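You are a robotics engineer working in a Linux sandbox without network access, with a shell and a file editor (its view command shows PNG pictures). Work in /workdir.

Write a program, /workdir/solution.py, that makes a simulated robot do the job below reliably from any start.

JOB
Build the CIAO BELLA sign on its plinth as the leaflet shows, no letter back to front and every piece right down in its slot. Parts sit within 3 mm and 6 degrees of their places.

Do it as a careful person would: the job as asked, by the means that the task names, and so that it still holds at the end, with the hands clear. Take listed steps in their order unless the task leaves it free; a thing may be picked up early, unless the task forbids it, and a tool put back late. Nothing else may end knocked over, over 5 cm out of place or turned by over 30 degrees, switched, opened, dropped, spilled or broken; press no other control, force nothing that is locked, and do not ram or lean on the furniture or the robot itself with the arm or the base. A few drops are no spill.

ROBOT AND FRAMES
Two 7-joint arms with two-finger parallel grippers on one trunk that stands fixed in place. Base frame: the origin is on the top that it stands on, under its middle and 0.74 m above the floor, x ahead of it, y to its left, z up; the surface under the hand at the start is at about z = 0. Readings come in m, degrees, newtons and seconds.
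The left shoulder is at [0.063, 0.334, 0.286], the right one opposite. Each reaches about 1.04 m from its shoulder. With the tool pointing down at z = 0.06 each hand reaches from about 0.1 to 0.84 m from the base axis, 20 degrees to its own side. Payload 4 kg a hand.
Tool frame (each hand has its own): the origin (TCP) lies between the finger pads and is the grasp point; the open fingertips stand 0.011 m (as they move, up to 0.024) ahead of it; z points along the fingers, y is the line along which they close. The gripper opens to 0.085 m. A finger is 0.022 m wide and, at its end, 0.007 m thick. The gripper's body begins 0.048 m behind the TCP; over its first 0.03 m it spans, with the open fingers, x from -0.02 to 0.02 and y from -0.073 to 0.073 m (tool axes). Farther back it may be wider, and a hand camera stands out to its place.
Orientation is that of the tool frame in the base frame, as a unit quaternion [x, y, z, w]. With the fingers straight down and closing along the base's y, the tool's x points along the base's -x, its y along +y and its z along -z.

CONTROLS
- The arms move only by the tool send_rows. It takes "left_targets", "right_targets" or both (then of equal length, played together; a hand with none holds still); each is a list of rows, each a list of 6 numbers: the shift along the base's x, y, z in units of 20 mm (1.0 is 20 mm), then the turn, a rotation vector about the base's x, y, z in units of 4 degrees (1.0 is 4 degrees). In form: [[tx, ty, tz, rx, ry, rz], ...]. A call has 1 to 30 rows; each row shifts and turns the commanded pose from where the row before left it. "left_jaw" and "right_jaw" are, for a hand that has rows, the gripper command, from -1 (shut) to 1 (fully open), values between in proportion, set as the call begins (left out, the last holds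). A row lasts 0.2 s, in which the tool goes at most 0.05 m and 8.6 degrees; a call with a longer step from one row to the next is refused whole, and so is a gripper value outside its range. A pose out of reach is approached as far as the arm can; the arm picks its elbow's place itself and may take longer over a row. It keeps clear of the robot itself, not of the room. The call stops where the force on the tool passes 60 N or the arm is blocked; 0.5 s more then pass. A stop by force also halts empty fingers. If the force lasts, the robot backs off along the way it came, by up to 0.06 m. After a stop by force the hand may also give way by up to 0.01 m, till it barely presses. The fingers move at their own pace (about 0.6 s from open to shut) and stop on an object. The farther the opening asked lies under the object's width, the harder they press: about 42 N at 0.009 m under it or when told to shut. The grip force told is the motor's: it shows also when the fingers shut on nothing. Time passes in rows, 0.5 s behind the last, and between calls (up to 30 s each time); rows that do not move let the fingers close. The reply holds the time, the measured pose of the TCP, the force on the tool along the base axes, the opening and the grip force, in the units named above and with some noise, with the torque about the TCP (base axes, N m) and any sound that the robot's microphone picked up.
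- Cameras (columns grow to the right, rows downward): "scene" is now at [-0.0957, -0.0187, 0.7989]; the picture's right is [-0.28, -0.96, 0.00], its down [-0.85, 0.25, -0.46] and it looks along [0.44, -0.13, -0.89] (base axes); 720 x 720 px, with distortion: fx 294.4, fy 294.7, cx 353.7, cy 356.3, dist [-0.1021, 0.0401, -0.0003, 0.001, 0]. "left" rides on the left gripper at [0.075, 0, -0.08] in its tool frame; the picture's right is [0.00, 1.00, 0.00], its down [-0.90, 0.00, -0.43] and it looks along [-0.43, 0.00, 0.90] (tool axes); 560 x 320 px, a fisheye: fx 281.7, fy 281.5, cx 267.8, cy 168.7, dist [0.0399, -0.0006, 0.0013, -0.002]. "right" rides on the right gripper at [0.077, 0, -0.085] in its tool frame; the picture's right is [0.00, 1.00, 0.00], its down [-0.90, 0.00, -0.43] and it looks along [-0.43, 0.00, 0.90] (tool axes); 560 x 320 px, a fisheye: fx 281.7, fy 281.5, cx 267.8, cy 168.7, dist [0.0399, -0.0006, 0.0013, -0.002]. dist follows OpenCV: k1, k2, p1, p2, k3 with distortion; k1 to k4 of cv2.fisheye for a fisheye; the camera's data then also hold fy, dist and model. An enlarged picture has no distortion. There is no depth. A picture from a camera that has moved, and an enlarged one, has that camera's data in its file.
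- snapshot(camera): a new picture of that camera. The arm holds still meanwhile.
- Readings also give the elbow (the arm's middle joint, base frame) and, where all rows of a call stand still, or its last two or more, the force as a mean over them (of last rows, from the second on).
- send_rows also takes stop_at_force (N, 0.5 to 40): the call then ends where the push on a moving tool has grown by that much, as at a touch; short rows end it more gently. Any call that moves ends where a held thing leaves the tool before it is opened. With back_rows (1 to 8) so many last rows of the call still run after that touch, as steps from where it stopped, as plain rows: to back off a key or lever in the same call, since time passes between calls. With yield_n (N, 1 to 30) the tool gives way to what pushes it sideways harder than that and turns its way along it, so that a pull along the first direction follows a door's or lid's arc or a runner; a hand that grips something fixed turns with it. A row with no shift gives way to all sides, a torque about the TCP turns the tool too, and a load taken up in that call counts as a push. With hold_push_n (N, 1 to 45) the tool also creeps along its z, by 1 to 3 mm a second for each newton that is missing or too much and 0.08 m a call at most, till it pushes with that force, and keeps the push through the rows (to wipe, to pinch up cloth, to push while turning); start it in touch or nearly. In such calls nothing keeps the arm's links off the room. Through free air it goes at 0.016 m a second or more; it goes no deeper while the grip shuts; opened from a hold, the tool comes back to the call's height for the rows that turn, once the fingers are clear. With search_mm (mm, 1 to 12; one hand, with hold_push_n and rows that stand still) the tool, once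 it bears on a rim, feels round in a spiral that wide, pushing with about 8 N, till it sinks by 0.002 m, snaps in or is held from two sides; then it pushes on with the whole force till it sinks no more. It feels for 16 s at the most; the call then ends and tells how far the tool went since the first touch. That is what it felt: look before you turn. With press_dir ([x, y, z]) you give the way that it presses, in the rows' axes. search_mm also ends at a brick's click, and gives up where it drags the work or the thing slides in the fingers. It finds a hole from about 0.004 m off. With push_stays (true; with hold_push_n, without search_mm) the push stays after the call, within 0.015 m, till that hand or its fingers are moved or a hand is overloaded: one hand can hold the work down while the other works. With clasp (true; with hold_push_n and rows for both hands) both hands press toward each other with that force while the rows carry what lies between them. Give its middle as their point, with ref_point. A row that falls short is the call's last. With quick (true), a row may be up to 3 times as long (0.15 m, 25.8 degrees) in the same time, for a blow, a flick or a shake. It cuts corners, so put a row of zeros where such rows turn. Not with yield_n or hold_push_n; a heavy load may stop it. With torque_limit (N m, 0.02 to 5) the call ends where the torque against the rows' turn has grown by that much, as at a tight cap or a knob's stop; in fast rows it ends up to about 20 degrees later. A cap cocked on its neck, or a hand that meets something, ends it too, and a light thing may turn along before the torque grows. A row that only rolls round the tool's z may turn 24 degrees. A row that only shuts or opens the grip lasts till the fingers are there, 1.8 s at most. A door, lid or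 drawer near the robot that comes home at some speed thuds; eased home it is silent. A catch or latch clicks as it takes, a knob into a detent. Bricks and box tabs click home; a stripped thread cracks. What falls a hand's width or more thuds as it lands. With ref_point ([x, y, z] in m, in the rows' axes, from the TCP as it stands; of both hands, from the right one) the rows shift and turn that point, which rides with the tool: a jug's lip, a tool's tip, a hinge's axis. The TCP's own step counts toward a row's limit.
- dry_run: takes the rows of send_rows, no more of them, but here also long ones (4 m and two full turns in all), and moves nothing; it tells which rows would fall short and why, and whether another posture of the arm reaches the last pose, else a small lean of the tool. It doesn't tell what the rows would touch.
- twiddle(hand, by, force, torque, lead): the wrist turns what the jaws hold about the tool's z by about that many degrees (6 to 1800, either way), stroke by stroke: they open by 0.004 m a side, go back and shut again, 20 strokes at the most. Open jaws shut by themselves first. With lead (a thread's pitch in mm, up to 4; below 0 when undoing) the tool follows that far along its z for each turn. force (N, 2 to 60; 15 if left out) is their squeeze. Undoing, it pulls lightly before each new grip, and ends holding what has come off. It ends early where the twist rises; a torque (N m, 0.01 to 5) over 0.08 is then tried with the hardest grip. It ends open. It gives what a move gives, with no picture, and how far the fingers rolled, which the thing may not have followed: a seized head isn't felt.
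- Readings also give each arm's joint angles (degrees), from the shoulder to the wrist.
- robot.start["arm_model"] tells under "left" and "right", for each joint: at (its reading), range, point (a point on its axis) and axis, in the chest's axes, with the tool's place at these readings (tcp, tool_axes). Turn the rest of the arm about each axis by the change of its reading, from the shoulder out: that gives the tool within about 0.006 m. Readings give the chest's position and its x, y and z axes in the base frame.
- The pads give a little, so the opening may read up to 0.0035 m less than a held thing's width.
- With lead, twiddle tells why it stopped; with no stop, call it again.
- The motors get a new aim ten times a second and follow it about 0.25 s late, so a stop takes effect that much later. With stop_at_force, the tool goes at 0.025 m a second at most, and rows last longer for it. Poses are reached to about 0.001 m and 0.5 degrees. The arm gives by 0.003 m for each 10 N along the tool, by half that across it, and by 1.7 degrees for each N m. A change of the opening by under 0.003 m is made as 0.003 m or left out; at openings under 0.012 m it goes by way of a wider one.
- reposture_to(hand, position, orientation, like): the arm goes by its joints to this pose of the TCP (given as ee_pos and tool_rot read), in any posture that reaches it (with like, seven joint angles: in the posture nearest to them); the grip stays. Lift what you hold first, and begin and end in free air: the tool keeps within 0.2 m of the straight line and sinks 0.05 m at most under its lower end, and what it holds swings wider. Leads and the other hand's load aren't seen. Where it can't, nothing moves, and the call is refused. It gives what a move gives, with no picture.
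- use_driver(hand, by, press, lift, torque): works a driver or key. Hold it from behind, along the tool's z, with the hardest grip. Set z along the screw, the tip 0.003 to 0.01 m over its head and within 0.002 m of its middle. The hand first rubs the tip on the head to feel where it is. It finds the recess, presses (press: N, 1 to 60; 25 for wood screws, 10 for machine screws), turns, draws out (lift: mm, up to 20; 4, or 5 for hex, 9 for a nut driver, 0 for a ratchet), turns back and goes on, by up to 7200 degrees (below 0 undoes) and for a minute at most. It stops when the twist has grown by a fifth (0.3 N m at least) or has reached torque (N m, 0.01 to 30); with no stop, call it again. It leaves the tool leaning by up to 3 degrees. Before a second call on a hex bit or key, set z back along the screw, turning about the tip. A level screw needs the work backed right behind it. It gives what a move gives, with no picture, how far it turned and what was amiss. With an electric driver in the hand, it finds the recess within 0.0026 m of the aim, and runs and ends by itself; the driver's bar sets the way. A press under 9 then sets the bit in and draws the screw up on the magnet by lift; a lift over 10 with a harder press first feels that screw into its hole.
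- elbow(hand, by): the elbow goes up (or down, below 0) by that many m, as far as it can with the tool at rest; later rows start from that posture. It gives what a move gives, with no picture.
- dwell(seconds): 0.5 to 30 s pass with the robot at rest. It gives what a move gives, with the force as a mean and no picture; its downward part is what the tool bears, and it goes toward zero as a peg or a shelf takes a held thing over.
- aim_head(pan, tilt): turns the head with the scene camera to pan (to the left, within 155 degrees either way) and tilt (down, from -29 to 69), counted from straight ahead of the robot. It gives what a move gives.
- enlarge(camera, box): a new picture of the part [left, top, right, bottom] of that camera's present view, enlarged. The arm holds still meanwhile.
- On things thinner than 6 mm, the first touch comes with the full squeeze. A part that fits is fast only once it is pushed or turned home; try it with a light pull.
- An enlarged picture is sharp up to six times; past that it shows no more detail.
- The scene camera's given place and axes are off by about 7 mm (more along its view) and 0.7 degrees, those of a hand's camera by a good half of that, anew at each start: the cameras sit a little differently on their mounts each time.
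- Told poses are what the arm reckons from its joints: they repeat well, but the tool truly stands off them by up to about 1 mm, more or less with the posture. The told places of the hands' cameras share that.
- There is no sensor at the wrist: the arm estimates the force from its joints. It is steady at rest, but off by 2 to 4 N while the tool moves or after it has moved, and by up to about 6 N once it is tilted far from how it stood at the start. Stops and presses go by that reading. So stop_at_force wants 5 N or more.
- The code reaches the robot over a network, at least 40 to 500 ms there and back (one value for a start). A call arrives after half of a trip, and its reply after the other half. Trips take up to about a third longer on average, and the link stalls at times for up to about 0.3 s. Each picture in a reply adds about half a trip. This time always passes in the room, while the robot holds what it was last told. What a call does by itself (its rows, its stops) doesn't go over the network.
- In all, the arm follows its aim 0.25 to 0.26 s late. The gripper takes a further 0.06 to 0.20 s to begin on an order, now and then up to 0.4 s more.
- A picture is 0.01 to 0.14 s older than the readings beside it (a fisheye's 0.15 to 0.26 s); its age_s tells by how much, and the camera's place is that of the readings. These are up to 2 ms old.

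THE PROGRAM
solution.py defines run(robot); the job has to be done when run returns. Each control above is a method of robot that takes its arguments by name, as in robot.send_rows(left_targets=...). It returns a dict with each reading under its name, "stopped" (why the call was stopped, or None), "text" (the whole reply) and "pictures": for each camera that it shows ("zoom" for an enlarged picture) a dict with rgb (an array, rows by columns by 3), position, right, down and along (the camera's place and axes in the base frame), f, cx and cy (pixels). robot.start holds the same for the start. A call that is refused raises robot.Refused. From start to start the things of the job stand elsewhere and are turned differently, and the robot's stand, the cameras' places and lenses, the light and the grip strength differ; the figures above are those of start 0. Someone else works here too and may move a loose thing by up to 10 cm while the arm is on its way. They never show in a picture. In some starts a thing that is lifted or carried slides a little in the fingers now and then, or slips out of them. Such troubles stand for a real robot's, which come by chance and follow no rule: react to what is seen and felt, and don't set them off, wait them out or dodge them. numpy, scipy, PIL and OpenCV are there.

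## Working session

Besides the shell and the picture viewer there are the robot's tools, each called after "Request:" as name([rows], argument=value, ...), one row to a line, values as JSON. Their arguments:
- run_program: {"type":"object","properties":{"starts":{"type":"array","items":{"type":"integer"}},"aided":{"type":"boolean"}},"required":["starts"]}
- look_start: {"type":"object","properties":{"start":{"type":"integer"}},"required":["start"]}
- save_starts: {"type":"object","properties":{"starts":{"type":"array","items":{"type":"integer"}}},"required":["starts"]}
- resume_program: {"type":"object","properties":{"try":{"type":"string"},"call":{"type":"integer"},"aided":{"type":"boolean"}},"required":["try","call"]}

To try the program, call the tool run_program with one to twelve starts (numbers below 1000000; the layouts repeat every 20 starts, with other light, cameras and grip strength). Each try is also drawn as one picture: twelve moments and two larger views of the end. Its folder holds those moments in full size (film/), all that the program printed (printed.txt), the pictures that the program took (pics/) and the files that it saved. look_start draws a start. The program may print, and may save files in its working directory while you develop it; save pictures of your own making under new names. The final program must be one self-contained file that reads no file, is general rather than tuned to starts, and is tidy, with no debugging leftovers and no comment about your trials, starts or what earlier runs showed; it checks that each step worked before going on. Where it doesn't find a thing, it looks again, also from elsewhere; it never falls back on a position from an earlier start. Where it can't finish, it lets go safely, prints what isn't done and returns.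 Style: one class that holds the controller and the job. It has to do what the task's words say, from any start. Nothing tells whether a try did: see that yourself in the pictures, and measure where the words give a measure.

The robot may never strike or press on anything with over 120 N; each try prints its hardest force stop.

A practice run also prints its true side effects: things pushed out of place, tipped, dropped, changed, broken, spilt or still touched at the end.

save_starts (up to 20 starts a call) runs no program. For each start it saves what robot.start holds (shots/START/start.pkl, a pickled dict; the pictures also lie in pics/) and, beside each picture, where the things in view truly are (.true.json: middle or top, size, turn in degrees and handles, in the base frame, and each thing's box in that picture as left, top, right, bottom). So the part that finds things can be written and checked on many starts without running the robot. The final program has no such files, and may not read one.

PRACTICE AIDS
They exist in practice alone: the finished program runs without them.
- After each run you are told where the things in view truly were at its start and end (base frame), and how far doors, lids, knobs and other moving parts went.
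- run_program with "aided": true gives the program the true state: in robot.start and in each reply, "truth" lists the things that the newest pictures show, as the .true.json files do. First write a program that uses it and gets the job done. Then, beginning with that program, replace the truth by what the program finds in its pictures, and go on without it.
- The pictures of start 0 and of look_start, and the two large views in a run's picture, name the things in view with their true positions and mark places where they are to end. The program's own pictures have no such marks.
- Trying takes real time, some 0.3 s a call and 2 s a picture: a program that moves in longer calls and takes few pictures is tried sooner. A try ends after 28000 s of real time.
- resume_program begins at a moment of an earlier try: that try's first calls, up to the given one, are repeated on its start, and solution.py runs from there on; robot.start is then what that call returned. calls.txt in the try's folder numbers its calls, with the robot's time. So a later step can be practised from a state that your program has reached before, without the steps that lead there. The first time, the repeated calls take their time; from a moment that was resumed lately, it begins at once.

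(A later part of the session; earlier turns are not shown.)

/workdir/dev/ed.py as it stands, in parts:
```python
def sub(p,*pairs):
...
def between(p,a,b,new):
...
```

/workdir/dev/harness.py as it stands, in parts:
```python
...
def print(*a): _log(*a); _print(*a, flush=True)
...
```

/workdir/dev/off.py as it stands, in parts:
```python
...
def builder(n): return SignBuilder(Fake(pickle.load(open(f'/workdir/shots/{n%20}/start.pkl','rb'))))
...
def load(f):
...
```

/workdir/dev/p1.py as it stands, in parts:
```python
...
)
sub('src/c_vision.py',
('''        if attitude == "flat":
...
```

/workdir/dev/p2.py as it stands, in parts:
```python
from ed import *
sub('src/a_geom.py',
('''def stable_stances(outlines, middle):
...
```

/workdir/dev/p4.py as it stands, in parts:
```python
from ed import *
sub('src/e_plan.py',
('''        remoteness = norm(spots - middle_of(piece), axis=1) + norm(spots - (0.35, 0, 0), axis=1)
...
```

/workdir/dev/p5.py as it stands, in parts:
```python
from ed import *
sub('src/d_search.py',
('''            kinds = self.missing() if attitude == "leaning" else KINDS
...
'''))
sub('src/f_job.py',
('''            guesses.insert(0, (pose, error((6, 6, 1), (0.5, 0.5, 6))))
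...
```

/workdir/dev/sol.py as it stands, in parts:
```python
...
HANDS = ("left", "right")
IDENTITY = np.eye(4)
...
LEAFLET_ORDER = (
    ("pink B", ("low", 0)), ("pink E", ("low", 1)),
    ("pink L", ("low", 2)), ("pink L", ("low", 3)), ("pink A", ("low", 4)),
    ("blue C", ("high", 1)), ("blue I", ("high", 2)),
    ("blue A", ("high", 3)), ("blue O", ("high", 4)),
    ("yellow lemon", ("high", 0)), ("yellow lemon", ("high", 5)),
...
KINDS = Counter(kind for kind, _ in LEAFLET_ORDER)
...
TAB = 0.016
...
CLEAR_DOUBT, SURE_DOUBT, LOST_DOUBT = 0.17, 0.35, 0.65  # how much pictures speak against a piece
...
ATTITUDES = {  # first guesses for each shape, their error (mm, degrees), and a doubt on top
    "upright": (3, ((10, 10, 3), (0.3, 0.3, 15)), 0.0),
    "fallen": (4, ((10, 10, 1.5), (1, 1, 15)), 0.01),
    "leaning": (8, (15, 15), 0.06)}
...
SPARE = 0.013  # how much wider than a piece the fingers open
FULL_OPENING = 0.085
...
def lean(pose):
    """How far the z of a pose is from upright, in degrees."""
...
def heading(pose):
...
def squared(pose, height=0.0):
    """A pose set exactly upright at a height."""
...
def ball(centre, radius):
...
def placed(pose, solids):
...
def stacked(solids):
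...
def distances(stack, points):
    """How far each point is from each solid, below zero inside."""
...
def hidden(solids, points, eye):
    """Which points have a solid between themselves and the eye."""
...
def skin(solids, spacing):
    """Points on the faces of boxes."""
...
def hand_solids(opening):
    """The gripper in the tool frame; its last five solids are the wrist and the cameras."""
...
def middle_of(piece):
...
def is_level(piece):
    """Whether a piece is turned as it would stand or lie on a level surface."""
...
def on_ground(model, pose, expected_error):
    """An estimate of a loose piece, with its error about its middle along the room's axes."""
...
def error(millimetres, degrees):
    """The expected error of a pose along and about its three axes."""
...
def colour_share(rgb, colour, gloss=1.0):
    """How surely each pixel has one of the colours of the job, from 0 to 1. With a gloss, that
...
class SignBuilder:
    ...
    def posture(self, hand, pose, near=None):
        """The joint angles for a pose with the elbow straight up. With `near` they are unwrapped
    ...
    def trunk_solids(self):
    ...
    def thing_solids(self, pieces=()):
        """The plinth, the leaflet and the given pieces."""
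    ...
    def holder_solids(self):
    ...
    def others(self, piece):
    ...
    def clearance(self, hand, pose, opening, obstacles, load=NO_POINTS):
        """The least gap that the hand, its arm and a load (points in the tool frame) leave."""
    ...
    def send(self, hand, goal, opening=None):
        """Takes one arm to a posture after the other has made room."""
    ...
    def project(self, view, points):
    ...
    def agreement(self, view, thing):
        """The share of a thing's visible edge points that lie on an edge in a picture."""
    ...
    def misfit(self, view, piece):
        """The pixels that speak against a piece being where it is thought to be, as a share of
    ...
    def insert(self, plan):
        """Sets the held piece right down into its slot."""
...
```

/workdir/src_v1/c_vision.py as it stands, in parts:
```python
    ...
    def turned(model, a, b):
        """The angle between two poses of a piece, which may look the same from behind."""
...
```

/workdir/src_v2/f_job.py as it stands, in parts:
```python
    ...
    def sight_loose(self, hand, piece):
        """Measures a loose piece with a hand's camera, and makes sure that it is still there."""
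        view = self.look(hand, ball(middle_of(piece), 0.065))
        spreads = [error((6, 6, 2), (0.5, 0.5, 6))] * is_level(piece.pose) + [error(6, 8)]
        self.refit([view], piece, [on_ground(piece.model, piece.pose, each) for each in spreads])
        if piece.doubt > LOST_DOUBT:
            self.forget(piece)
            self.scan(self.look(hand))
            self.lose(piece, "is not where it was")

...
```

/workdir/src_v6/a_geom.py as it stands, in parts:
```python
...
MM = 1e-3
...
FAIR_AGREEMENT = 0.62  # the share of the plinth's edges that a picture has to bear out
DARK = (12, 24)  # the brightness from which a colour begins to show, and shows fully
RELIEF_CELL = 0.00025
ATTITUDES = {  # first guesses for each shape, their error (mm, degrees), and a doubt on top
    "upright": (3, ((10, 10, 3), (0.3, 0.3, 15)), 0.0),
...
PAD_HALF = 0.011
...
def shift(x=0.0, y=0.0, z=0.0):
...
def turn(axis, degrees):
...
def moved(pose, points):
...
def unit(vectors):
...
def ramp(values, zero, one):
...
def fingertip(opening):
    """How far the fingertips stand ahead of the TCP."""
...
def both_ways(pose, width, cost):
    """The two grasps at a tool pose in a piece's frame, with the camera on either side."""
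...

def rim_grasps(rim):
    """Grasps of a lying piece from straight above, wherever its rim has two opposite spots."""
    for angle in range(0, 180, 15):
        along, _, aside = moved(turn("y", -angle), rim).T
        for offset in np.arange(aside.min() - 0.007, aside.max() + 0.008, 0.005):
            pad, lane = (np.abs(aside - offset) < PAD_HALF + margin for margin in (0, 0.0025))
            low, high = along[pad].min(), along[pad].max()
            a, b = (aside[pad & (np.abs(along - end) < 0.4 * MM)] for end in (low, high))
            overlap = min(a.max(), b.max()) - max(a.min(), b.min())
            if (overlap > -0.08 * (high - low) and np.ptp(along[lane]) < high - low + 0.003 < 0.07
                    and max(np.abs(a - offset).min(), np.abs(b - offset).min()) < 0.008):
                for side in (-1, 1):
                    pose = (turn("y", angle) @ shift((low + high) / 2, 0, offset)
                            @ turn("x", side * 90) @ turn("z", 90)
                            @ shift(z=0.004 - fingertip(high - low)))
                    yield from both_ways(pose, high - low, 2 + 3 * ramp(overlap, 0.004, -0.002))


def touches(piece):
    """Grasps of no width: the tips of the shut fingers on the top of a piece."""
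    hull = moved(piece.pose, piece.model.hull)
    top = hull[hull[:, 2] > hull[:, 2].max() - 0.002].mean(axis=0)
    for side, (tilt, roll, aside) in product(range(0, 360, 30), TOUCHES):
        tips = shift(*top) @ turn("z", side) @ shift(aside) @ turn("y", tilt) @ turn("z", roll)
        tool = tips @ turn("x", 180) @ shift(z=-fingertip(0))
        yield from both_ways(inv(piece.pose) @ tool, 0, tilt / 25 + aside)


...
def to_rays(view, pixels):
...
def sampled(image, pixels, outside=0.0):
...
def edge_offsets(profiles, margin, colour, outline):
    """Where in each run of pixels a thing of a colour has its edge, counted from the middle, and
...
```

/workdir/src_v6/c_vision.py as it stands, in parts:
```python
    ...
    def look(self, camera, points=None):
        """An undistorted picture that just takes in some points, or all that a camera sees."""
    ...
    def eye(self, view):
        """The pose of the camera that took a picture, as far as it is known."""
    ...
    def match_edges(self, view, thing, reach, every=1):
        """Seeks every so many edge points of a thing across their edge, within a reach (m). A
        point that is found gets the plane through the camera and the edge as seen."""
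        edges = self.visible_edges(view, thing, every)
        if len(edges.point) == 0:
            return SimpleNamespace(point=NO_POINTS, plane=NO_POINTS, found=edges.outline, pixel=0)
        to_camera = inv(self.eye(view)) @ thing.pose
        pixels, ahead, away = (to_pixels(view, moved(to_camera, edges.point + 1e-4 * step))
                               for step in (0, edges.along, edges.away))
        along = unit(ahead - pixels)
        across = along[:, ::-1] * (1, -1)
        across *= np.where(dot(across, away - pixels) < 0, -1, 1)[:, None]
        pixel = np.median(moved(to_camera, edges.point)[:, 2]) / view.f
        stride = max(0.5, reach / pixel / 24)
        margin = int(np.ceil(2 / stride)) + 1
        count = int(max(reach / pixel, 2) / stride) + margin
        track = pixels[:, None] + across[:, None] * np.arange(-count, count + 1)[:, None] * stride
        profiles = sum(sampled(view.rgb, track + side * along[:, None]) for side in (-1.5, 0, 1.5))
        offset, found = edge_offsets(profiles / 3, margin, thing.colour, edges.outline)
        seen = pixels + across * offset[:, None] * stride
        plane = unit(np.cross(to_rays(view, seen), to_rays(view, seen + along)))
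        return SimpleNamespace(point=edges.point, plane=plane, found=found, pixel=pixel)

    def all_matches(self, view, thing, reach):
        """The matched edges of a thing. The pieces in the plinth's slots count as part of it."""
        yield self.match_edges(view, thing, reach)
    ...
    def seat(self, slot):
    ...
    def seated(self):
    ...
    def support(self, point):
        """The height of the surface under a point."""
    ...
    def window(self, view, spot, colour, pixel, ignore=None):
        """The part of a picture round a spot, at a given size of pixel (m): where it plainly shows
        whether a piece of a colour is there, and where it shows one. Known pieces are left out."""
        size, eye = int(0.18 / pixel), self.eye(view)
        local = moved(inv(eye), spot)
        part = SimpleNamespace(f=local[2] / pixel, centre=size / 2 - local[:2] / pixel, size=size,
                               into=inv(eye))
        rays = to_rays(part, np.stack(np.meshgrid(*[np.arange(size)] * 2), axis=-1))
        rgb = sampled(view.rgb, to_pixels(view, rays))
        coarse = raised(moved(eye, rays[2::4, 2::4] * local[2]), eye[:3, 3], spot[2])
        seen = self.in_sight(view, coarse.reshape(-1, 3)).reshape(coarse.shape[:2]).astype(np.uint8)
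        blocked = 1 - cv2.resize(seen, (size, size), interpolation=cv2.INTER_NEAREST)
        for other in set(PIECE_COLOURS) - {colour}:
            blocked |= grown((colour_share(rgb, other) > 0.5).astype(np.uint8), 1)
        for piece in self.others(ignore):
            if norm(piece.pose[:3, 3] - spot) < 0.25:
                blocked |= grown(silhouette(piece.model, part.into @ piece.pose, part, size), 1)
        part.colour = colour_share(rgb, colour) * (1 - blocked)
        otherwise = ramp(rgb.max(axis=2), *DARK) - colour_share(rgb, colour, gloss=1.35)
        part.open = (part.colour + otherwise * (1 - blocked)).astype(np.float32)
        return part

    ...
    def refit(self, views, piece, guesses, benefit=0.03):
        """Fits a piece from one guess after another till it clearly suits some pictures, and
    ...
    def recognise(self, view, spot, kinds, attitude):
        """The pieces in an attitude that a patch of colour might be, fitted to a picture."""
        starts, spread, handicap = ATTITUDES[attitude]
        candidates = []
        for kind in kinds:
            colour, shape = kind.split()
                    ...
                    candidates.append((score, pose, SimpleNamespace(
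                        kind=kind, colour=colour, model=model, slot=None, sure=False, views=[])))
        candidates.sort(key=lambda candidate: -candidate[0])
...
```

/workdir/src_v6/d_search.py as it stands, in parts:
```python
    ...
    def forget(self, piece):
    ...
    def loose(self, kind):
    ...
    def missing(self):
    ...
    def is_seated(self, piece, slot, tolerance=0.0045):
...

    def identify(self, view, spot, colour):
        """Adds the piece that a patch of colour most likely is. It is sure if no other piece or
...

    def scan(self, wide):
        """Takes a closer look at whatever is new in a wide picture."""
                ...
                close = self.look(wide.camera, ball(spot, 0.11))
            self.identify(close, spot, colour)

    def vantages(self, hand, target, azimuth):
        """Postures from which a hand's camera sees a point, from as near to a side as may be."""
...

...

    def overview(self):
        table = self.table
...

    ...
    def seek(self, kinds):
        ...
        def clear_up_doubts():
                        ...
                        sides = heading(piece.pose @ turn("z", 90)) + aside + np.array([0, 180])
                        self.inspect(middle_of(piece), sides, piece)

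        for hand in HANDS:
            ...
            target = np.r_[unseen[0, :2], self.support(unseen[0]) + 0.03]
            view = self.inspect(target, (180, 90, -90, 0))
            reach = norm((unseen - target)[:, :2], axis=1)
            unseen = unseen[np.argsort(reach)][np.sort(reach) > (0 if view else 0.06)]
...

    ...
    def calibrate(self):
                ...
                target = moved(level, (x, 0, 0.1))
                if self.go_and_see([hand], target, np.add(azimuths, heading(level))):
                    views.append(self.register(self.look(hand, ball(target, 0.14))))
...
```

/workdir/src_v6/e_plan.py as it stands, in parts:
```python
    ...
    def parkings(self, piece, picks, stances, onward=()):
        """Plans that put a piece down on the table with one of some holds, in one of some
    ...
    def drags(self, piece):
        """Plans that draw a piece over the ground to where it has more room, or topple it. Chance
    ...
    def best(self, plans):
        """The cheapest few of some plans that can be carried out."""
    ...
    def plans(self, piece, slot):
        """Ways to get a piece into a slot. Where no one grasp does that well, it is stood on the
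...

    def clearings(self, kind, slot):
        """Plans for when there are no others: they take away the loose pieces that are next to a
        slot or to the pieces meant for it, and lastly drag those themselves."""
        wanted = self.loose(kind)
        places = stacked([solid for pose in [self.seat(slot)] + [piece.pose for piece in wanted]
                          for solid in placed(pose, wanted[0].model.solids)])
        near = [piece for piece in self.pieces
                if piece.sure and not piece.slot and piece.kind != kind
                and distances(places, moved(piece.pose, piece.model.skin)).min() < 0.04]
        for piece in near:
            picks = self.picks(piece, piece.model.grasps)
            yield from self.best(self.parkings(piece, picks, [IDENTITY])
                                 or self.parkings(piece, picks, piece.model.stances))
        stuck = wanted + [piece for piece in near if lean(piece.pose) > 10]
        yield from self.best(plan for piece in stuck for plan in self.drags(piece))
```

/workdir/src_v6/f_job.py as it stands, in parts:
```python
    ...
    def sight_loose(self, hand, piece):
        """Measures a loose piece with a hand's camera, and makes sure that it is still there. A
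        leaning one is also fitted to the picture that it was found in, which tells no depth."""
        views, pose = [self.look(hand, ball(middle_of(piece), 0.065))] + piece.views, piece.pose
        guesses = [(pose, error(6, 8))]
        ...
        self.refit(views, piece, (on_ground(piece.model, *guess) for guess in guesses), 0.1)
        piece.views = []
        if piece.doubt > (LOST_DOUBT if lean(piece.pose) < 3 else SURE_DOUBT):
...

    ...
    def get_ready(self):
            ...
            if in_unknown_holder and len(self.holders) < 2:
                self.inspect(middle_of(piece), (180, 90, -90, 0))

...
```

View /workdir/pics/a.png

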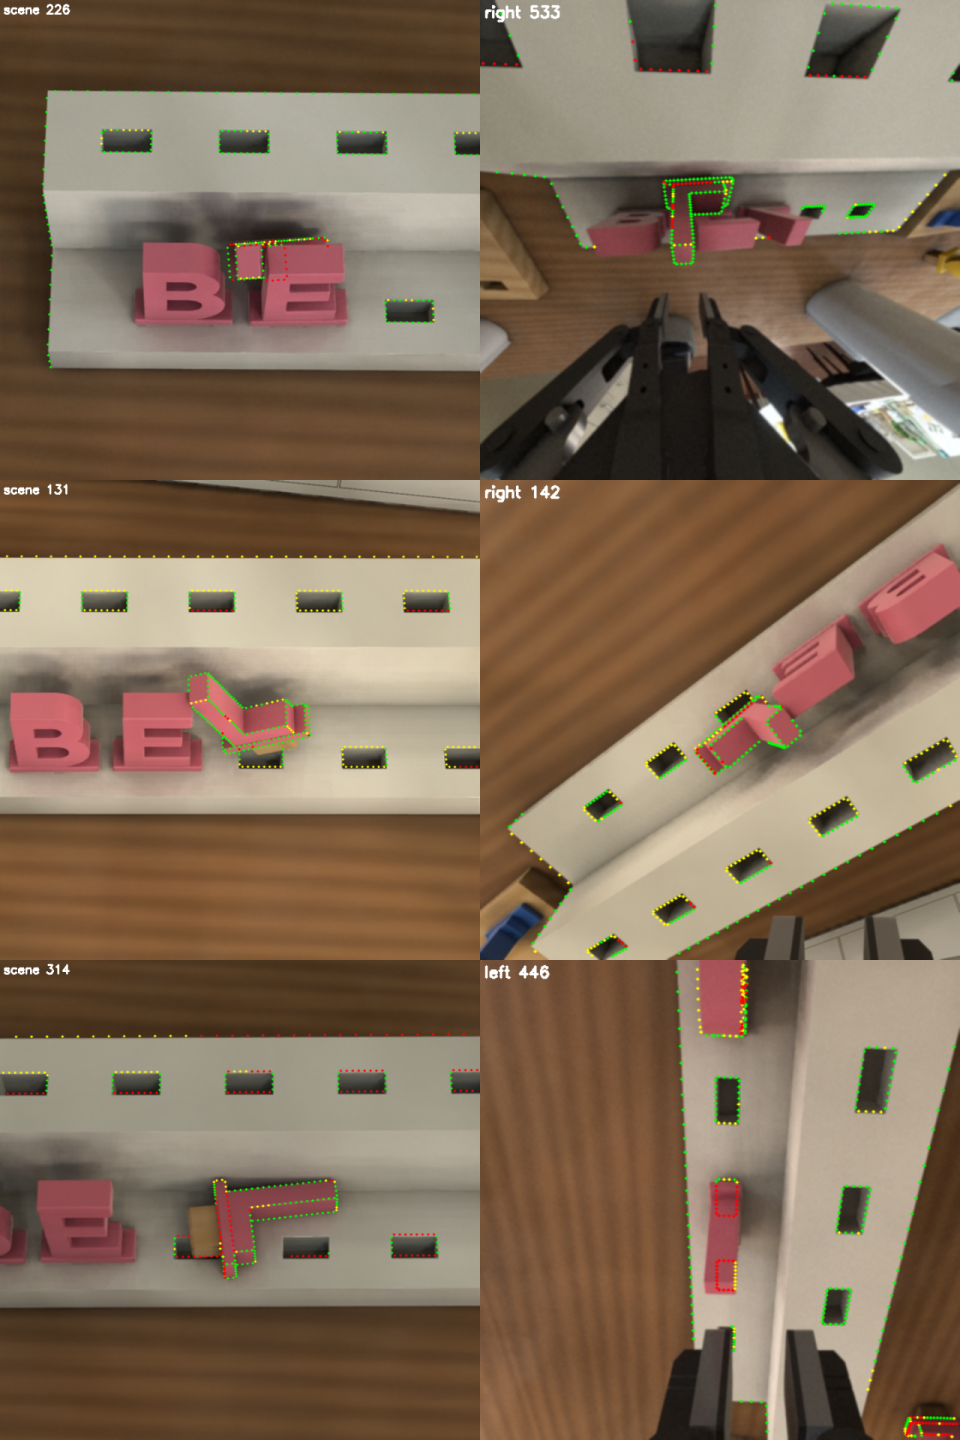

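```bash
cd /workdir && cat > dev/t25.py <<'P'
from off import *
import glob
f='runs/025_start77/dbg/221_loose.pkl'
b,m=load(f); v=m.views[0]; p=m.piece
import re
fs=sorted(glob.glob('runs/025_start77/dbg/*.pkl'))
b,m=load('runs/025_start77/dbg/220_ident.pkl'); v=m.views[0]; p=m.piece
u=b.project(v,middle_of(p)).astype(int)
print(u, b.misfit(v,p), b.agreement(v,p))
c=v.rgb[u[1]-70:u[1]+70,u[0]-70:u[0]+70]
print(c[20:130:6,70].round().astype(int).tolist())
sh=colour_share(c,'blue')
im=np.hstack([(255*(c[...,::-1]/90).clip(0,1)**.8),np.repeat(sh[...,None],3,2)*255]).astype(np.uint8)
cv2.imwrite('pics/a.png',cv2.resize(im,None,fx=4,fy=4,interpolation=cv2.INTER_NEAREST))
P
cd /workdir && python - <<'P'
import sys; sys.path.insert(0,'dev')
exec(open('dev/t25.py').read())
P
```

```text
[230 293] (np.float32(0.119444266), np.float64(0.8657671733509982)) 0.5688622754491018
[[58, 38, 22], [51, 34, 20], [31, 22, 17], [30, 31, 43], [38, 53, 78], [35, 49, 73], [35, 48, 71], [14, 10, 10], [19, 11, 8], [21, 13, 8], [14, 10, 9], [18, 17, 25], [26, 30, 43], [29, 37, 52], [30, 38, 52], [11, 6, 4], [56, 47, 37], [65, 56, 44], [79, 68, 54]]
```

View /workdir/pics/a.png

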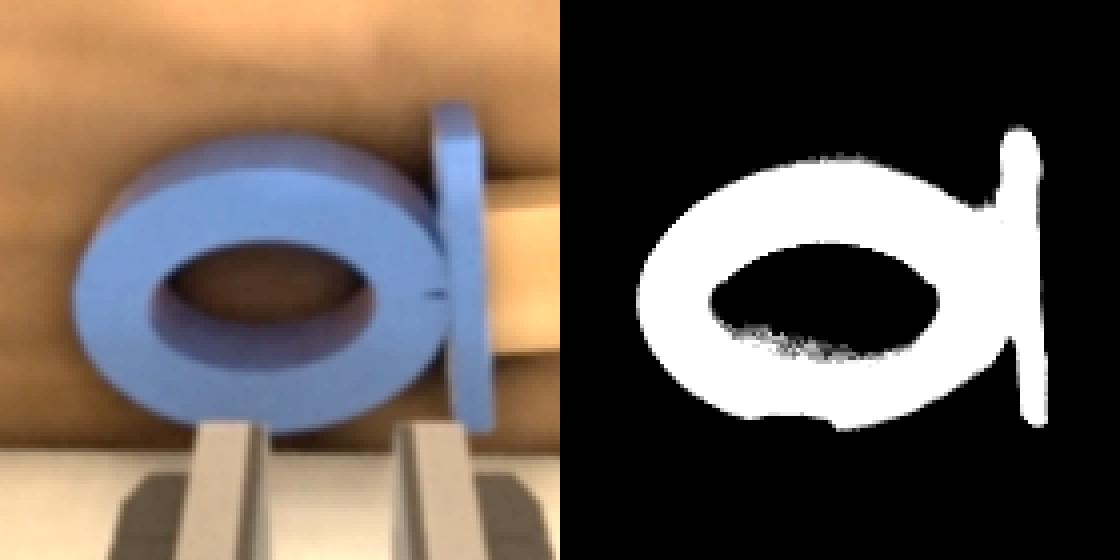

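```bash
cd /workdir
cat dev/ed.py; python - <<'P'
import sys; sys.path.insert(0,'dev')
from ed import *
sub('src/a_geom.py',
('''DARK = (12, 24)  # the brightness from which a colour begins to show, and shows fully
''','''DARK = (12, 24)  # the brightness from which a colour begins to show, and shows fully
DIM = (24, 44)  # the same for the lack of a colour, which a deep shadow may only feign
'''))
between('src/a_geom.py','def rim_grasps(rim):','def touches(piece):','''def rim_pinches(rim):
    """Where the rim of a piece has two opposite spots for the pads: a pose between them with its
    x along the line of closing, the width, a cost, and the rim in the frame of that pose."""
    for angle in range(0, 180, 15):
        along, _, aside = moved(turn("y", -angle), rim).T
        for offset in np.arange(aside.min() - 0.007, aside.max() + 0.008, 0.005):
            pad, lane = (np.abs(aside - offset) < PAD_HALF + margin for margin in (0, 0.0025))
            low, high = along[pad].min(), along[pad].max()
            a, b = (aside[pad & (np.abs(along - end) < 0.4 * MM)] for end in (low, high))
            overlap = min(a.max(), b.max()) - max(a.min(), b.min())
            if (overlap > -0.08 * (high - low) and np.ptp(along[lane]) < high - low + 0.003 < 0.07
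                    and max(np.abs(a - offset).min(), np.abs(b - offset).min()) < 0.008):
                pose = turn("y", angle) @ shift((low + high) / 2, 0, offset)
                yield pose, high - low, 3 * ramp(overlap, 0.004, -0.002), moved(inv(pose), rim)


def rim_grasps(rim):
    """Grasps of a piece by its rim: from over a face, or from over an end that is no wider."""
    for (middle, width, cost, points), side in product(rim_pinches(rim), (-1, 1)):
        tips = turn("z", 90) @ shift(z=-fingertip(width))
        yield from both_ways(middle @ turn("x", side * 90) @ shift(z=0.004) @ tips, width, 2 + cost)
        along, _, height = points[side * points[:, 2] > -PAD_HALF].T
        depth = np.max(side * height) + PAD_HALF
        if 0.009 < depth < 0.04 and np.ptp(along) < width + 0.4 * MM:
            for tilt in (0, 20, -20):
                pose = middle @ turn("x", 90 + side * 90) @ shift(y=0.35 * MM * tilt)
                yield from both_ways(pose @ turn("x", tilt) @ shift(z=PAD_HALF) @ tips, width,
                                     5 + cost + ramp(depth, 0.02, 0.009) + abs(tilt) / 40)


''')
sub('src/c_vision.py',
('''        plane = unit(np.cross(to_rays(view, seen), to_rays(view, seen + along)))
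        return SimpleNamespace(point=edges.point, plane=plane, found=found, pixel=pixel)
''','''        plane = unit(np.cross(to_rays(view, seen), to_rays(view, seen + along)))
        lit = found | (profiles[:, count - margin].max(axis=1) > np.mean(DIM))
        return SimpleNamespace(point=edges.point[lit], plane=plane[lit], found=found[lit],
                               pixel=pixel)
'''),
('''        profiles = sum(sampled(view.rgb, track + side * along[:, None]) for side in (-1.5, 0, 1.5))
        offset, found = edge_offsets(profiles / 3, margin, thing.colour, edges.outline)
''','''        profiles = sum(sampled(view.rgb, track + side * along[:, None]) / 3
                       for side in (-1.5, 0, 1.5))
        offset, found = edge_offsets(profiles, margin, thing.colour, edges.outline)
'''),
('''        otherwise = ramp(rgb.max(axis=2), *DARK) - colour_share(rgb, colour, gloss=1.35)
''','''        otherwise = ramp(rgb.max(axis=2), *DIM) * (1 - colour_share(rgb, colour, gloss=1.35))
'''))
P
./build.sh && sed -n 1,60p dev/t24.py; python - <<'P'
import sys; sys.path.insert(0,'dev')
from off import *
t=time.time(); b=builder(0); print(time.time()-t)
for s,m in b.models.items(): print(s,len(m.grasps),sum(g.cost>=5 and abs(g.pose[1,2])<.5 for g in m.grasps))
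g=[g for g in b.models['L'].grasps if g.cost>=5 and abs(g.pose[1,2])<.5]
for x in g[:14:2]: print(x.width.round(4),round(x.cost,2),(x.pose@shift(z=fingertip(x.width)))[:3,3]*1e3,x.pose[:3,2])
P
```

```text
def sub(p,*pairs):
    p='/workdir/'+p
    s=open(p).read()
    for a,b in pairs:
        assert s.count(a)==1,(p,a,s.count(a))
        s=s.replace(a,b)
    open(p,'w').write(s)
def between(p,a,b,new):
    p='/workdir/'+p
    s=open(p).read(); assert s.count(a)==1,(a,s.count(a))
    i=s.index(a); j=s.index(b,i+1) if b else len(s)
    open(p,'w').write(s[:i]+new+s[j:])
# planner coverage for pieces that lie against things: t24.py from to [where]
from off import *
for seed in range(int(sys.argv[1]),int(sys.argv[2])):
    R=np.random.default_rng(seed); n=seed%20
    b=true_world(n); b.lens['scene']['position']=[-.0957,0,.8]
    where=sys.argv[3] if len(sys.argv)>3 else ['base','back','front','leaflet','holder','gap'][seed%6]
    k=R.integers(5 if where in('back','gap') else 0,11)
    for kind,slot in LEAFLET_ORDER[:k]: b.loose(kind)[0].slot=slot
    b.carry_along()
    kind,slot=LEAFLET_ORDER[k]; p=b.loose(kind)[0]; b.pieces=[q for q in b.pieces if q is p or q.slot or q.kind!=kind]
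    things=stacked(b.thing_solids(b.others(p))+b.holder_solids()+b.trunk_solids())
    for _ in range(20000):
        u=R.uniform(-1,1); h=R.random()*360; s=R.choice([-1,1])
        if where=='base': at=moved(shift(.063,s*.334)@turn('z',u*90),(R.uniform(.055,.1),0,0))
        if where=='back': at=moved(b.plinth.pose,(u*.18,R.uniform(.06,.1),0))
        if where=='front': at=moved(b.plinth.pose,(u*.18,-R.uniform(.06,.1),0))
        if where=='gap': at=moved(b.plinth.pose,(u*.15,R.uniform(-.02,-.005),0)); h=heading(b.plinth.pose)+R.normal(0,3)+90+s*90
        if where=='leaflet': at=moved(b.leaflet,(s*R.uniform(.18,.24),R.uniform(0,.12),0) if R.random()<.4 else (u*.2,-R.uniform(0,.04),0))
        if where=='holder': at=moved(b.holders[R.integers(len(b.holders))],(u*.14,R.uniform(-.1,.1),0))
        if where in('back','front') and R.random()<.5: h=heading(b.plinth.pose)+R.normal(0,3)+90+s*90
        S=p.model.stances
        st=S[R.integers(0,2)] if R.random()<.5 else S[R.integers(2,len(S))]
        if lean(st)<60 and R.random()<.8: continue
        pose=rested(p.model,shift(*at[:2])@turn('z',h)@st@shift(*-p.model.middle),b.support(at))
        up=moved(shift(z=.007)@pose,p.model.hull)
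        if least_gap(things,moved(shift(z=.002)@pose,p.model.hull))>0 and least_gap(things,up)<.006: break
    else: continue
    p.pose=pose; out=['%d L%d %s %s l%d%s at %s:'%(seed,n,where,kind,lean(pose),'F' if abs(pose[2,1])>.9 else 'E',(middle_of(p)*1e3).round())]; t=time.time()
    for stage in range(9 if len(sys.argv)<5 else 4):
        pl=sorted((q for q in b.plans(p,slot)),key=lambda q:q.cost) or list(islice(b.clearings(kind,slot),1))
        if not pl: out.append('NONE'); break
        q=pl[0]; m=q.piece; tilt=180-lean(m.pose@q.grasp.pose)
        out.append('%s%s%d%s'%('' if m is p else '['+m.kind+']',q.hand[0],round(tilt),'DRAG' if q.grasp.width==0 else 'e'*int(q.grasp.width>.03)))
        if len(sys.argv)>4: print(bool(b.plans(p,slot)),q.cost,q.grasp.pose[:3,2:].T,q.pose[:3].round(2),lean(q.pose))
        if q.grasp.width==0 and abs(m.pose[2,1])<.5 and abs(unit((q.pose-m.pose)[:3,3])@m.pose[:3,1])>.45:
            out.append('topple'); up=m.pose[:3,1]*np.sign((q.pose-m.pose)[:3,3]@m.pose[:3,1]); c=moved(q.pose,m.model.middle); q.pose=shift(*c)@from_twist(np.r_[0,0,0,np.cross((0,0,1),up)*np.pi/2])@shift(*-c)@q.pose
        m.slot=q.slot; m.pose=q.pose if q.slot else rested(m.model,q.pose,b.support(moved(q.pose,m.model.middle)))
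        if q.slot: break
    else: out.append('LOOP')
    print(' '.join(out),'%.0fs'%(time.time()-t),flush=True)
0.8756535053253174
A 140 42
B 208 78
C 202 84
E 282 120
I 324 138
L 318 144
O 278 120
lemon 346 156
0.024 6.0 [ 0.  0. -7.] [0. 0. 1.]
0.024 6.5 [ 0.     3.238 -7.663] [ 0.    -0.342  0.94 ]
0.024 6.5 [ 0.    -3.238 -7.663] [0.    0.342 0.94 ]
0.0497 5.0 [0. 0. 8.] [0. 0. 1.]
0.0497 5.5 [0.    3.238 7.337] [ 0.    -0.342  0.94 ]
0.0497 5.5 [ 0.    -3.238  7.337] [0.    0.342 0.94 ]
0.0497 5.0 [ 0.  0. 13.] [0. 0. 1.]
```

```bash
cd /workdir && python - <<'P'
import sys; sys.path.insert(0,'dev')
from ed import *
between('src/d_search.py','    def identify(self, view, spot, colour):','    def scan(self, wide):','''    def loose_guesses(self, piece):
        """Estimates of a loose piece: resting squarely if it seems to, as it was thought to be,
        and nearer and farther in a picture that it was found in, which tells little of depth."""
        pose = piece.pose
        guesses = [(pose, error(6, 8))]
        if lean(pose) < 3:
            standing = squared(pose, max(TAB, self.support(pose[:3, 3])))
            guesses.insert(0, (standing, error((6, 6, 0.3), (0.2, 0.2, 6))))
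        elif is_level(piece):
            guesses.insert(0, (pose, error((6, 6, 1), (0.5, 0.5, 6))))
        for view, depth in product(piece.views[:1], (8, -8, 16, -16, 24, -24)):
            sight = unit(middle_of(piece) - self.eye(view)[:3, 3])
            guesses.append((shift(*depth * MM * sight) @ pose, error(6, 8)))
        return [on_ground(piece.model, *guess) for guess in guesses]

    def candidates(self, view, spot, colour):
        """The pieces that a patch of colour might be, the likeliest first. One that is thought to
        stand elsewhere may have been moved here."""
        found, unseated = [], KINDS - Counter(piece.kind for piece in self.seated())
        for attitude in ATTITUDES:
            kinds = unseated if attitude == "upright" else self.missing()
            if all(piece.doubt > CLEAR_DOUBT for piece in found):
                found += self.recognise(
                    view, spot, [kind for kind in kinds if kind.startswith(colour)], attitude)
        return sorted(found, key=lambda piece: piece.doubt)

    def adopt(self, candidates, views):
        """Adds the likeliest of some candidates. It is sure if no other piece or pose suits the
        pictures nearly as well, and a leaning one only when it has been seen from two sides."""
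        best, *rest = sorted(candidates, key=lambda piece: piece.doubt)
        best.rivals = [piece for piece in rest if piece.kind != best.kind
                       or turned(best.model, piece.pose, best.pose) > 25][:2]
        best.sure = (best.doubt < min([SURE_DOUBT] + [piece.doubt - 0.07 for piece in best.rivals])
                     and best.shown > 0.6 and (is_level(best) or len(views) > 1))
        best.views = [] if best.sure and is_level(best) else views
        if best.sure and self.loose(best.kind) and not self.missing()[best.kind]:
            self.forget(self.loose(best.kind)[0])
        for kind, slot in LEAFLET_ORDER:
            if best.sure and kind == best.kind and self.is_seated(best, slot):
                best.slot = slot
        self.pieces.append(best)

    def reconsider(self, view, piece):
        """Fits old and new candidates for a piece in doubt to a new picture and the earlier ones,
        and adopts one if it suits them."""
        views = [view, *piece.views[:2]]
        fresh = self.candidates(view, middle_of(piece), piece.colour)
        candidates = [piece, *piece.rivals, *fresh[:4]]
        for candidate in candidates:
            self.refit(views, candidate, self.loose_guesses(candidate))
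        if min(candidate.doubt for candidate in candidates) < SURE_DOUBT:
            self.adopt(candidates, views)

''')
sub('src/d_search.py',
('''            self.identify(close, spot, colour)
''','''            if candidates := self.candidates(close, spot, colour):
                self.adopt(candidates, [close])
'''))
between('src/d_search.py','    def vantages(self, hand, target, azimuth):','    def overview(self):','''    def vantages(self, points, azimuths, earlier):
        """Camera poses that look at some points from about the given sides, but not as earlier
        pictures do. Those with the freest view come first."""
        target, blocking = points.mean(axis=0), self.trunk_solids() + self.thing_solids(self.seated())
        taken = [unit(target - self.eye(view)[:3, 3]) for view in earlier]
        options = []
        for azimuth, aside, elevation, distance in product(
                azimuths, (0, 25, -25, 50, -50), (55, 68, 40, 80), (0.24, 0.33)):
            camera = (shift(*target) @ turn("z", azimuth + aside - 90) @ turn("x", 90 + elevation)
                      @ shift(z=-distance))
            covered = hidden(blocking, points, camera[:3, 3]).mean()
            if covered < 0.7 and all(camera[:3, 2] @ sight < 0.92 for sight in taken):
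                options.append((int(8 * covered), camera))
        return [camera for _, camera in sorted(options, key=lambda option: option[0])]

    def go_and_see(self, hands, points, azimuths, earlier=()):
        """Brings a hand's camera to where it sees some points. Returns the hand, or None."""
        obstacles = {hand: self.obstacles(hand) for hand in hands}

        def goals():
            for camera, hand in product(self.vantages(points, azimuths, earlier), hands):
                pose = camera @ inv(self.camera_mount[hand])
                joints = self.posture(hand, pose)
                if (joints is not None
                        and self.clearance(hand, pose, FULL_OPENING, obstacles[hand]) > 0.02):
                    yield hand, joints

        return next((hand for hand, joints in islice(goals(), 10)
                     if self.send(hand, joints, FULL_OPENING)), None)

    def inspect(self, points, azimuths, piece=None):
        """Looks round some points with a hand, afresh at all that is in doubt there, such as the
        given piece. Returns the picture, or None."""
        target = points.mean(axis=0)
        hand = self.go_and_see(HANDS if target[1] > 0 else HANDS[::-1], points, azimuths,
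                               piece.views if piece else ())
        self.pieces = [other for other in self.others(piece)
                       if other.sure or norm(middle_of(other) - target) > 0.08]
        if hand is None:
            return None
        view = self.look(hand, ball(target, 0.16))
        if piece:
            self.reconsider(view, piece)
        self.scan(view)
        return view

''')
sub('src/d_search.py',
('''                        self.inspect(middle_of(piece), sides, piece)
''','''                        body = moved(shift(z=0.003) @ piece.pose, piece.model.hull[::10])
                        self.inspect(body, sides, piece)
'''),
('''            view = self.inspect(target, (180, 90, -90, 0))
''','''            view = self.inspect(target[None], (180, 90, -90, 0))
'''),
('''                if self.go_and_see([hand], target, np.add(azimuths, heading(level))):''',
'''                if self.go_and_see([hand], target[None], np.add(azimuths, heading(level))):'''))
sub('src/c_vision.py',
('''                        kind=kind, colour=colour, model=model, slot=None, sure=False, views=[])))''',
'''                        kind=kind, colour=colour, model=model, slot=None, views=[view])))'''))
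between('src/f_job.py','        views, pose = [self.look(hand, ball(middle_of(piece), 0.065))]','        piece.views = []','''        view = self.look(hand, ball(middle_of(piece), 0.065))
        self.refit([view, *piece.views], piece, self.loose_guesses(piece), 0.1)
''')
sub('src/f_job.py',
('''        leaning one is also fitted to the picture that it was found in, which tells no depth."""''',
'''        leaning one is also fitted to the pictures that it was found in."""'''),
('''                self.inspect(middle_of(piece), (180, 90, -90, 0))''','''                self.inspect(middle_of(piece)[None], (180, 90, -90, 0))'''))
between('src/e_plan.py','    def clearings(self, kind, slot):',None,'''    def clearings(self, kind, slot):
        """Plans for when there are no others: they take away the loose pieces that are next to a
        slot or to the stuck pieces meant for it, and lastly drag those themselves."""
        model = self.loose(kind)[0].model
        stuck = [piece for piece in self.loose(kind)
                 if lean(piece.pose) > 10 or not self.picks(piece, model.face_grasps)]
        places = stacked([solid for pose in [self.seat(slot)] + [piece.pose for piece in stuck]
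                          for solid in placed(pose, model.solids)])
        near = [piece for piece in self.pieces
                if piece.sure and not piece.slot and piece.kind != kind
                and distances(places, moved(piece.pose, piece.model.skin)).min() < 0.04]
        for piece in near:
            picks = self.picks(piece, piece.model.grasps)
            yield from self.best(self.parkings(piece, picks, [IDENTITY])
                                 or self.parkings(piece, picks, piece.model.stances))
        stuck += [piece for piece in near if lean(piece.pose) > 10]
        yield from self.best(plan for piece in stuck for plan in self.drags(piece))
''')
P
./build.sh; awk 'length>100' src/*.py
cat > dev/t26.py <<'P'
# plans for recorded stuck pieces
from off import *
import glob
def last(run,call):
    fs=sorted(glob.glob(f'/workdir/runs/{run}/dbg/*.pkl')); import re
    i=[k for k,f in enumerate(fs) if 'look' in f and int(re.search(r'look(\d+)',f).group(1))<=call][-1]
    return [f for f in fs[i:] if 'plans' in f][0]
for run,call in [('025_start69',142),('025_start74',541),('025_start78',314),('025_start77',440),('025_start77',530),('025_start71',308)]:
    b,m=load(last(run,call)); kind=m.piece.kind; slot=m.slot
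    for p in b.loose(kind):
        t=time.time(); pl=b.plans(p,slot)
        print(run,call,kind,(p.pose[:3,3]*1e3).round(),round(lean(p.pose)),[('%s w%.0f lean%.0f gc%.1f c%.1f -> l%.0f'%(q.hand,q.grasp.width*1e3,180-lean(p.pose@q.grasp.pose),q.grasp.cost,q.cost,lean(q.pose))) for q in pl[:2]],'%.0fs'%(time.time()-t))
    t=time.time()
    print('    clear',[('%s %s w%.0f lean%.0f c%.1f d%s'%(q.piece.kind,q.hand,q.grasp.width*1e3,180-lean(q.piece.pose@q.grasp.pose),q.cost,((q.pose-q.piece.pose)[:2,3]*1e3).round())) for q in islice(b.clearings(kind,slot),3)],'%.0fs'%(time.time()-t))
P
cd dev && python t26.py
```

```text
        target, blocking = points.mean(axis=0), self.trunk_solids() + self.thing_solids(self.seated())
025_start69 142 pink L [383. 284.  20.] 0 [] 0s
025_start69 142 pink L [284. -65.  38.] 28 [] 2s
    clear ['pink L right w0 lean0 c-2.0 d[-52. -30.]', 'pink L right w0 lean0 c-1.3 d[-30. -52.]', 'pink L right w0 lean0 c-1.1 d[-60.  -0.]'] 6s
025_start74 541 pink L [246. -41.  43.] 26 [] 2s
    clear [] 4s
025_start78 314 pink L [ 285. -227.   20.] 0 [] 0s
025_start78 314 pink L [281.  27.  35.] 90 [] 2s
    clear ['pink L left w0 lean0 c-2.1 d[-121.  -70.]', 'pink L left w0 lean0 c-1.9 d[-120.   -0.]', 'pink L left w0 lean0 c-1.3 d[-20. -35.]'] 11s
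025_start77 440 blue O [329.  29.  26.] 94 [] 1s
    clear ['blue O left w0 lean25 c-1.1 d[17. 10.]', 'blue O left w0 lean25 c-0.9 d[20. 35.]', 'blue O left w0 lean25 c-0.6 d[20. -0.]'] 4s
025_start77 530 blue O [354.  38.   9.] 91 [] 2s
    clear ['blue O left w0 lean0 c-2.2 d[ 40. -69.]', 'blue O left w0 lean0 c-2.2 d[40. -0.]', 'blue O left w0 lean0 c-1.9 d[ 35. -20.]'] 9s
025_start71 308 pink L [232. 447.  46.] 121 [] 28s
    clear ['pink L left w0 lean25 c-2.1 d[52. 30.]', 'pink L left w0 lean25 c-1.8 d[30. 52.]', 'pink L left w0 lean25 c-1.5 d[-70. 122.]'] 3s
```

```bash
cd /workdir && python - <<'P'
import sys; sys.path.insert(0,'dev')
from ed import *
sub('src/d_search.py',('''        target, blocking = points.mean(axis=0), self.trunk_solids() + self.thing_solids(self.seated())
''','''        target = points.mean(axis=0)
        blocking = self.trunk_solids() + self.thing_solids(self.seated())
'''))
P
./build.sh; cat > dev/t27.py <<'P'
exec(open('t26.py').read().split('for run,call')[0])
for run,call in [('025_start69',142),('025_start74',541),('025_start77',440),('025_start71',308)]:
    b,m=load(last(run,call)); p=max(b.loose(m.piece.kind),key=lambda p:lean(p.pose))
    print(run,(inv(b.plinth.pose)@p.pose)[:3].round(3).tolist(), len(b.picks(p,p.model.grasps)))
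    things=b.thing_solids(b.others(p)); st=stacked(things+b.holder_solids()); R=[]
    for g in p.model.grasps:
        low=p.pose@g.pose
        if lean(low)>120:
            gaps=[]
            for w in (g.width,g.width+.007,g.width+SPARE):
                pts=moved(low,skin(hand_solids(w),.011)); d=distances(st,pts); i,j=np.unravel_index(d.argmin(),d.shape); gaps.append(d.min())
            R.append((min(gaps),np.round(np.array(gaps)*1e3,1),g.width*1e3,g.cost,180-lean(low),(moved(inv(low),pts[j])*1e3).round(),(moved(inv(b.plinth.pose),pts[j])*1e3).round(),[b.posture(h,low) is not None for h in HANDS]))
    for r in sorted(R,key=lambda r:-r[0])[:8]: print('   ',r[1],'w%.0f c%.1f lean%.0f'%r[2:5],*r[5:])
P
cd dev && python t27.py
```

```text
025_start69 [[0.887, -0.006, -0.462, 0.005], [0.01, 1.0, 0.006, -0.024], [0.462, -0.01, 0.887, 0.038]] 0
    [-1.4 -1.4 -1.9] w16 c0.4 lean16 [  8. -27.   0.] [-22.   3.  85.] [True, True]
    [-1.4 -1.4 -1.9] w16 c0.4 lean16 [-8. 27.  0.] [-22.   3.  85.] [True, True]
    [ 1.3  1.1 -1.9] w16 c1.1 lean4 [  8. -27.   0.] [-18.   3.  83.] [True, True]
    [ 1.3  1.1 -1.9] w16 c1.1 lean4 [-8. 27.  0.] [-18.   3.  83.] [True, True]
    [ 0.9  0.9 -1.9] w16 c0.7 lean6 [  8. -27.   0.] [-20.   3.  84.] [True, True]
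    [ 0.9  0.9 -1.9] w16 c0.7 lean6 [-8. 27.  0.] [-20.   3.  84.] [True, True]
    [-0.6 -0.5 -2. ] w16 c1.4 lean14 [  8. -27.  -9.] [-14.   3.  90.] [True, True]
    [-0.6 -0.5 -2. ] w16 c1.4 lean14 [-8. 27. -9.] [-14.   3.  90.] [True, True]
025_start74 [[0.995, -0.059, -0.075, -0.069], [0.021, 0.9, -0.434, -0.011], [0.093, 0.431, 0.898, 0.043]] 0
    [-2.  -2.2 -2.2] w11 c6.1 lean8 [ 0. 19. 25.] [-104.  -31.   88.] [True, True]
    [-2.  -2.2 -2.2] w11 c6.1 lean8 [ -0. -19.  25.] [-104.  -31.   88.] [True, True]
    [-2.  -2.3 -1.3] w16 c0.4 lean26 [11. 14. 24.] [-75. -38.  64.] [True, True]
    [-2.  -2.3 -1.3] w16 c0.4 lean26 [-11. -14.  24.] [-75. -38.  64.] [True, True]
    [-3.1 -2.7 -0.1] w16 c0.7 lean30 [11. 14. 15.] [-74. -41.  70.] [True, False]
    [-3.1 -2.7 -0.1] w16 c0.7 lean30 [-11. -14.  15.] [-74. -41.  70.] [True, False]
    [-3.3 -2.1  0.7] w16 c1.7 lean51 [11. 15.  5.] [-72. -42.  73.] [True, False]
    [-3.3 -2.1  0.7] w16 c1.7 lean51 [-11. -14.   5.] [-72. -42.  73.] [False, False]
025_start77 [[0.078, 0.012, -0.997, -0.04], [-0.007, -1.0, -0.013, 0.071], [-0.997, 0.008, -0.078, 0.026]] 0
    [3.9 3.9 3.9] w43 c7.3 lean58 [-53.   5. -80.] [57. 61. 89.] [False, True]
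    [3.9 3.9 3.9] w43 c7.2 lean58 [-53.   5. -80.] [53. 61. 87.] [False, True]
    [-3. -3. -3.] w43 c7.3 lean58 [ 89. -16. -82.] [75. 28. 89.] [False, True]
    [-5.8 -5.8 -5.8] w43 c7.2 lean58 [ 89. -16. -82.] [71. 28. 86.] [False, True]
    [-20.6 -20.6 -20.6] w43 c6.8 lean56 [ 36. -36. -95.] [76. 36. 66.] [True, True]
    [-20.6 -20.6 -20.6] w43 c6.8 lean56 [-36.  36. -95.] [76. 36. 66.] [True, True]
    [-20.6 -20.6 -20.6] w43 c6.7 lean56 [ 36. -36. -95.] [72. 36. 63.] [True, True]
    [-21.1 -21.1 -21.1] w43 c6.7 lean56 [-38.  16. -80.] [49. 34. 71.] [True, True]
025_start71 [[0.469, 0.395, -0.79, -0.407], [0.196, -0.919, -0.343, -0.078], [-0.861, 0.006, -0.508, 0.046]] 9
    [16.  16.3 16.8] w18 c2.5 lean14 [-11.  23.  24.] [-420.  -59.   39.] [False, False]
    [16.  16.3 16.8] w18 c2.5 lean14 [ 11. -23.  24.] [-420.  -59.   39.] [False, False]
    [14.5 14.8 15.2] w18 c2.5 lean31 [11. 23. 24.] [-430.  -63.   38.] [True, False]
    [14.5 14.8 15.2] w18 c2.5 lean31 [-11. -23.  24.] [-430.  -63.   38.] [False, False]
    [10.7  9.6  9.2] w43 c6.8 lean29 [ -5. -64. -63.] [-321.  -36.   91.] [False, True]
    [10.7  9.6  9.2] w43 c6.8 lean29 [  5.  64. -63.] [-321.  -36.   91.] [False, True]
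    [9.2 8.5 8. ] w43 c7.3 lean35 [ 11. -35.  20.] [-376.  -80.   30.] [False, True]
    [9.2 8.5 8. ] w43 c7.3 lean35 [-11.  35.  20.] [-376.  -80.   30.] [False, True]
```

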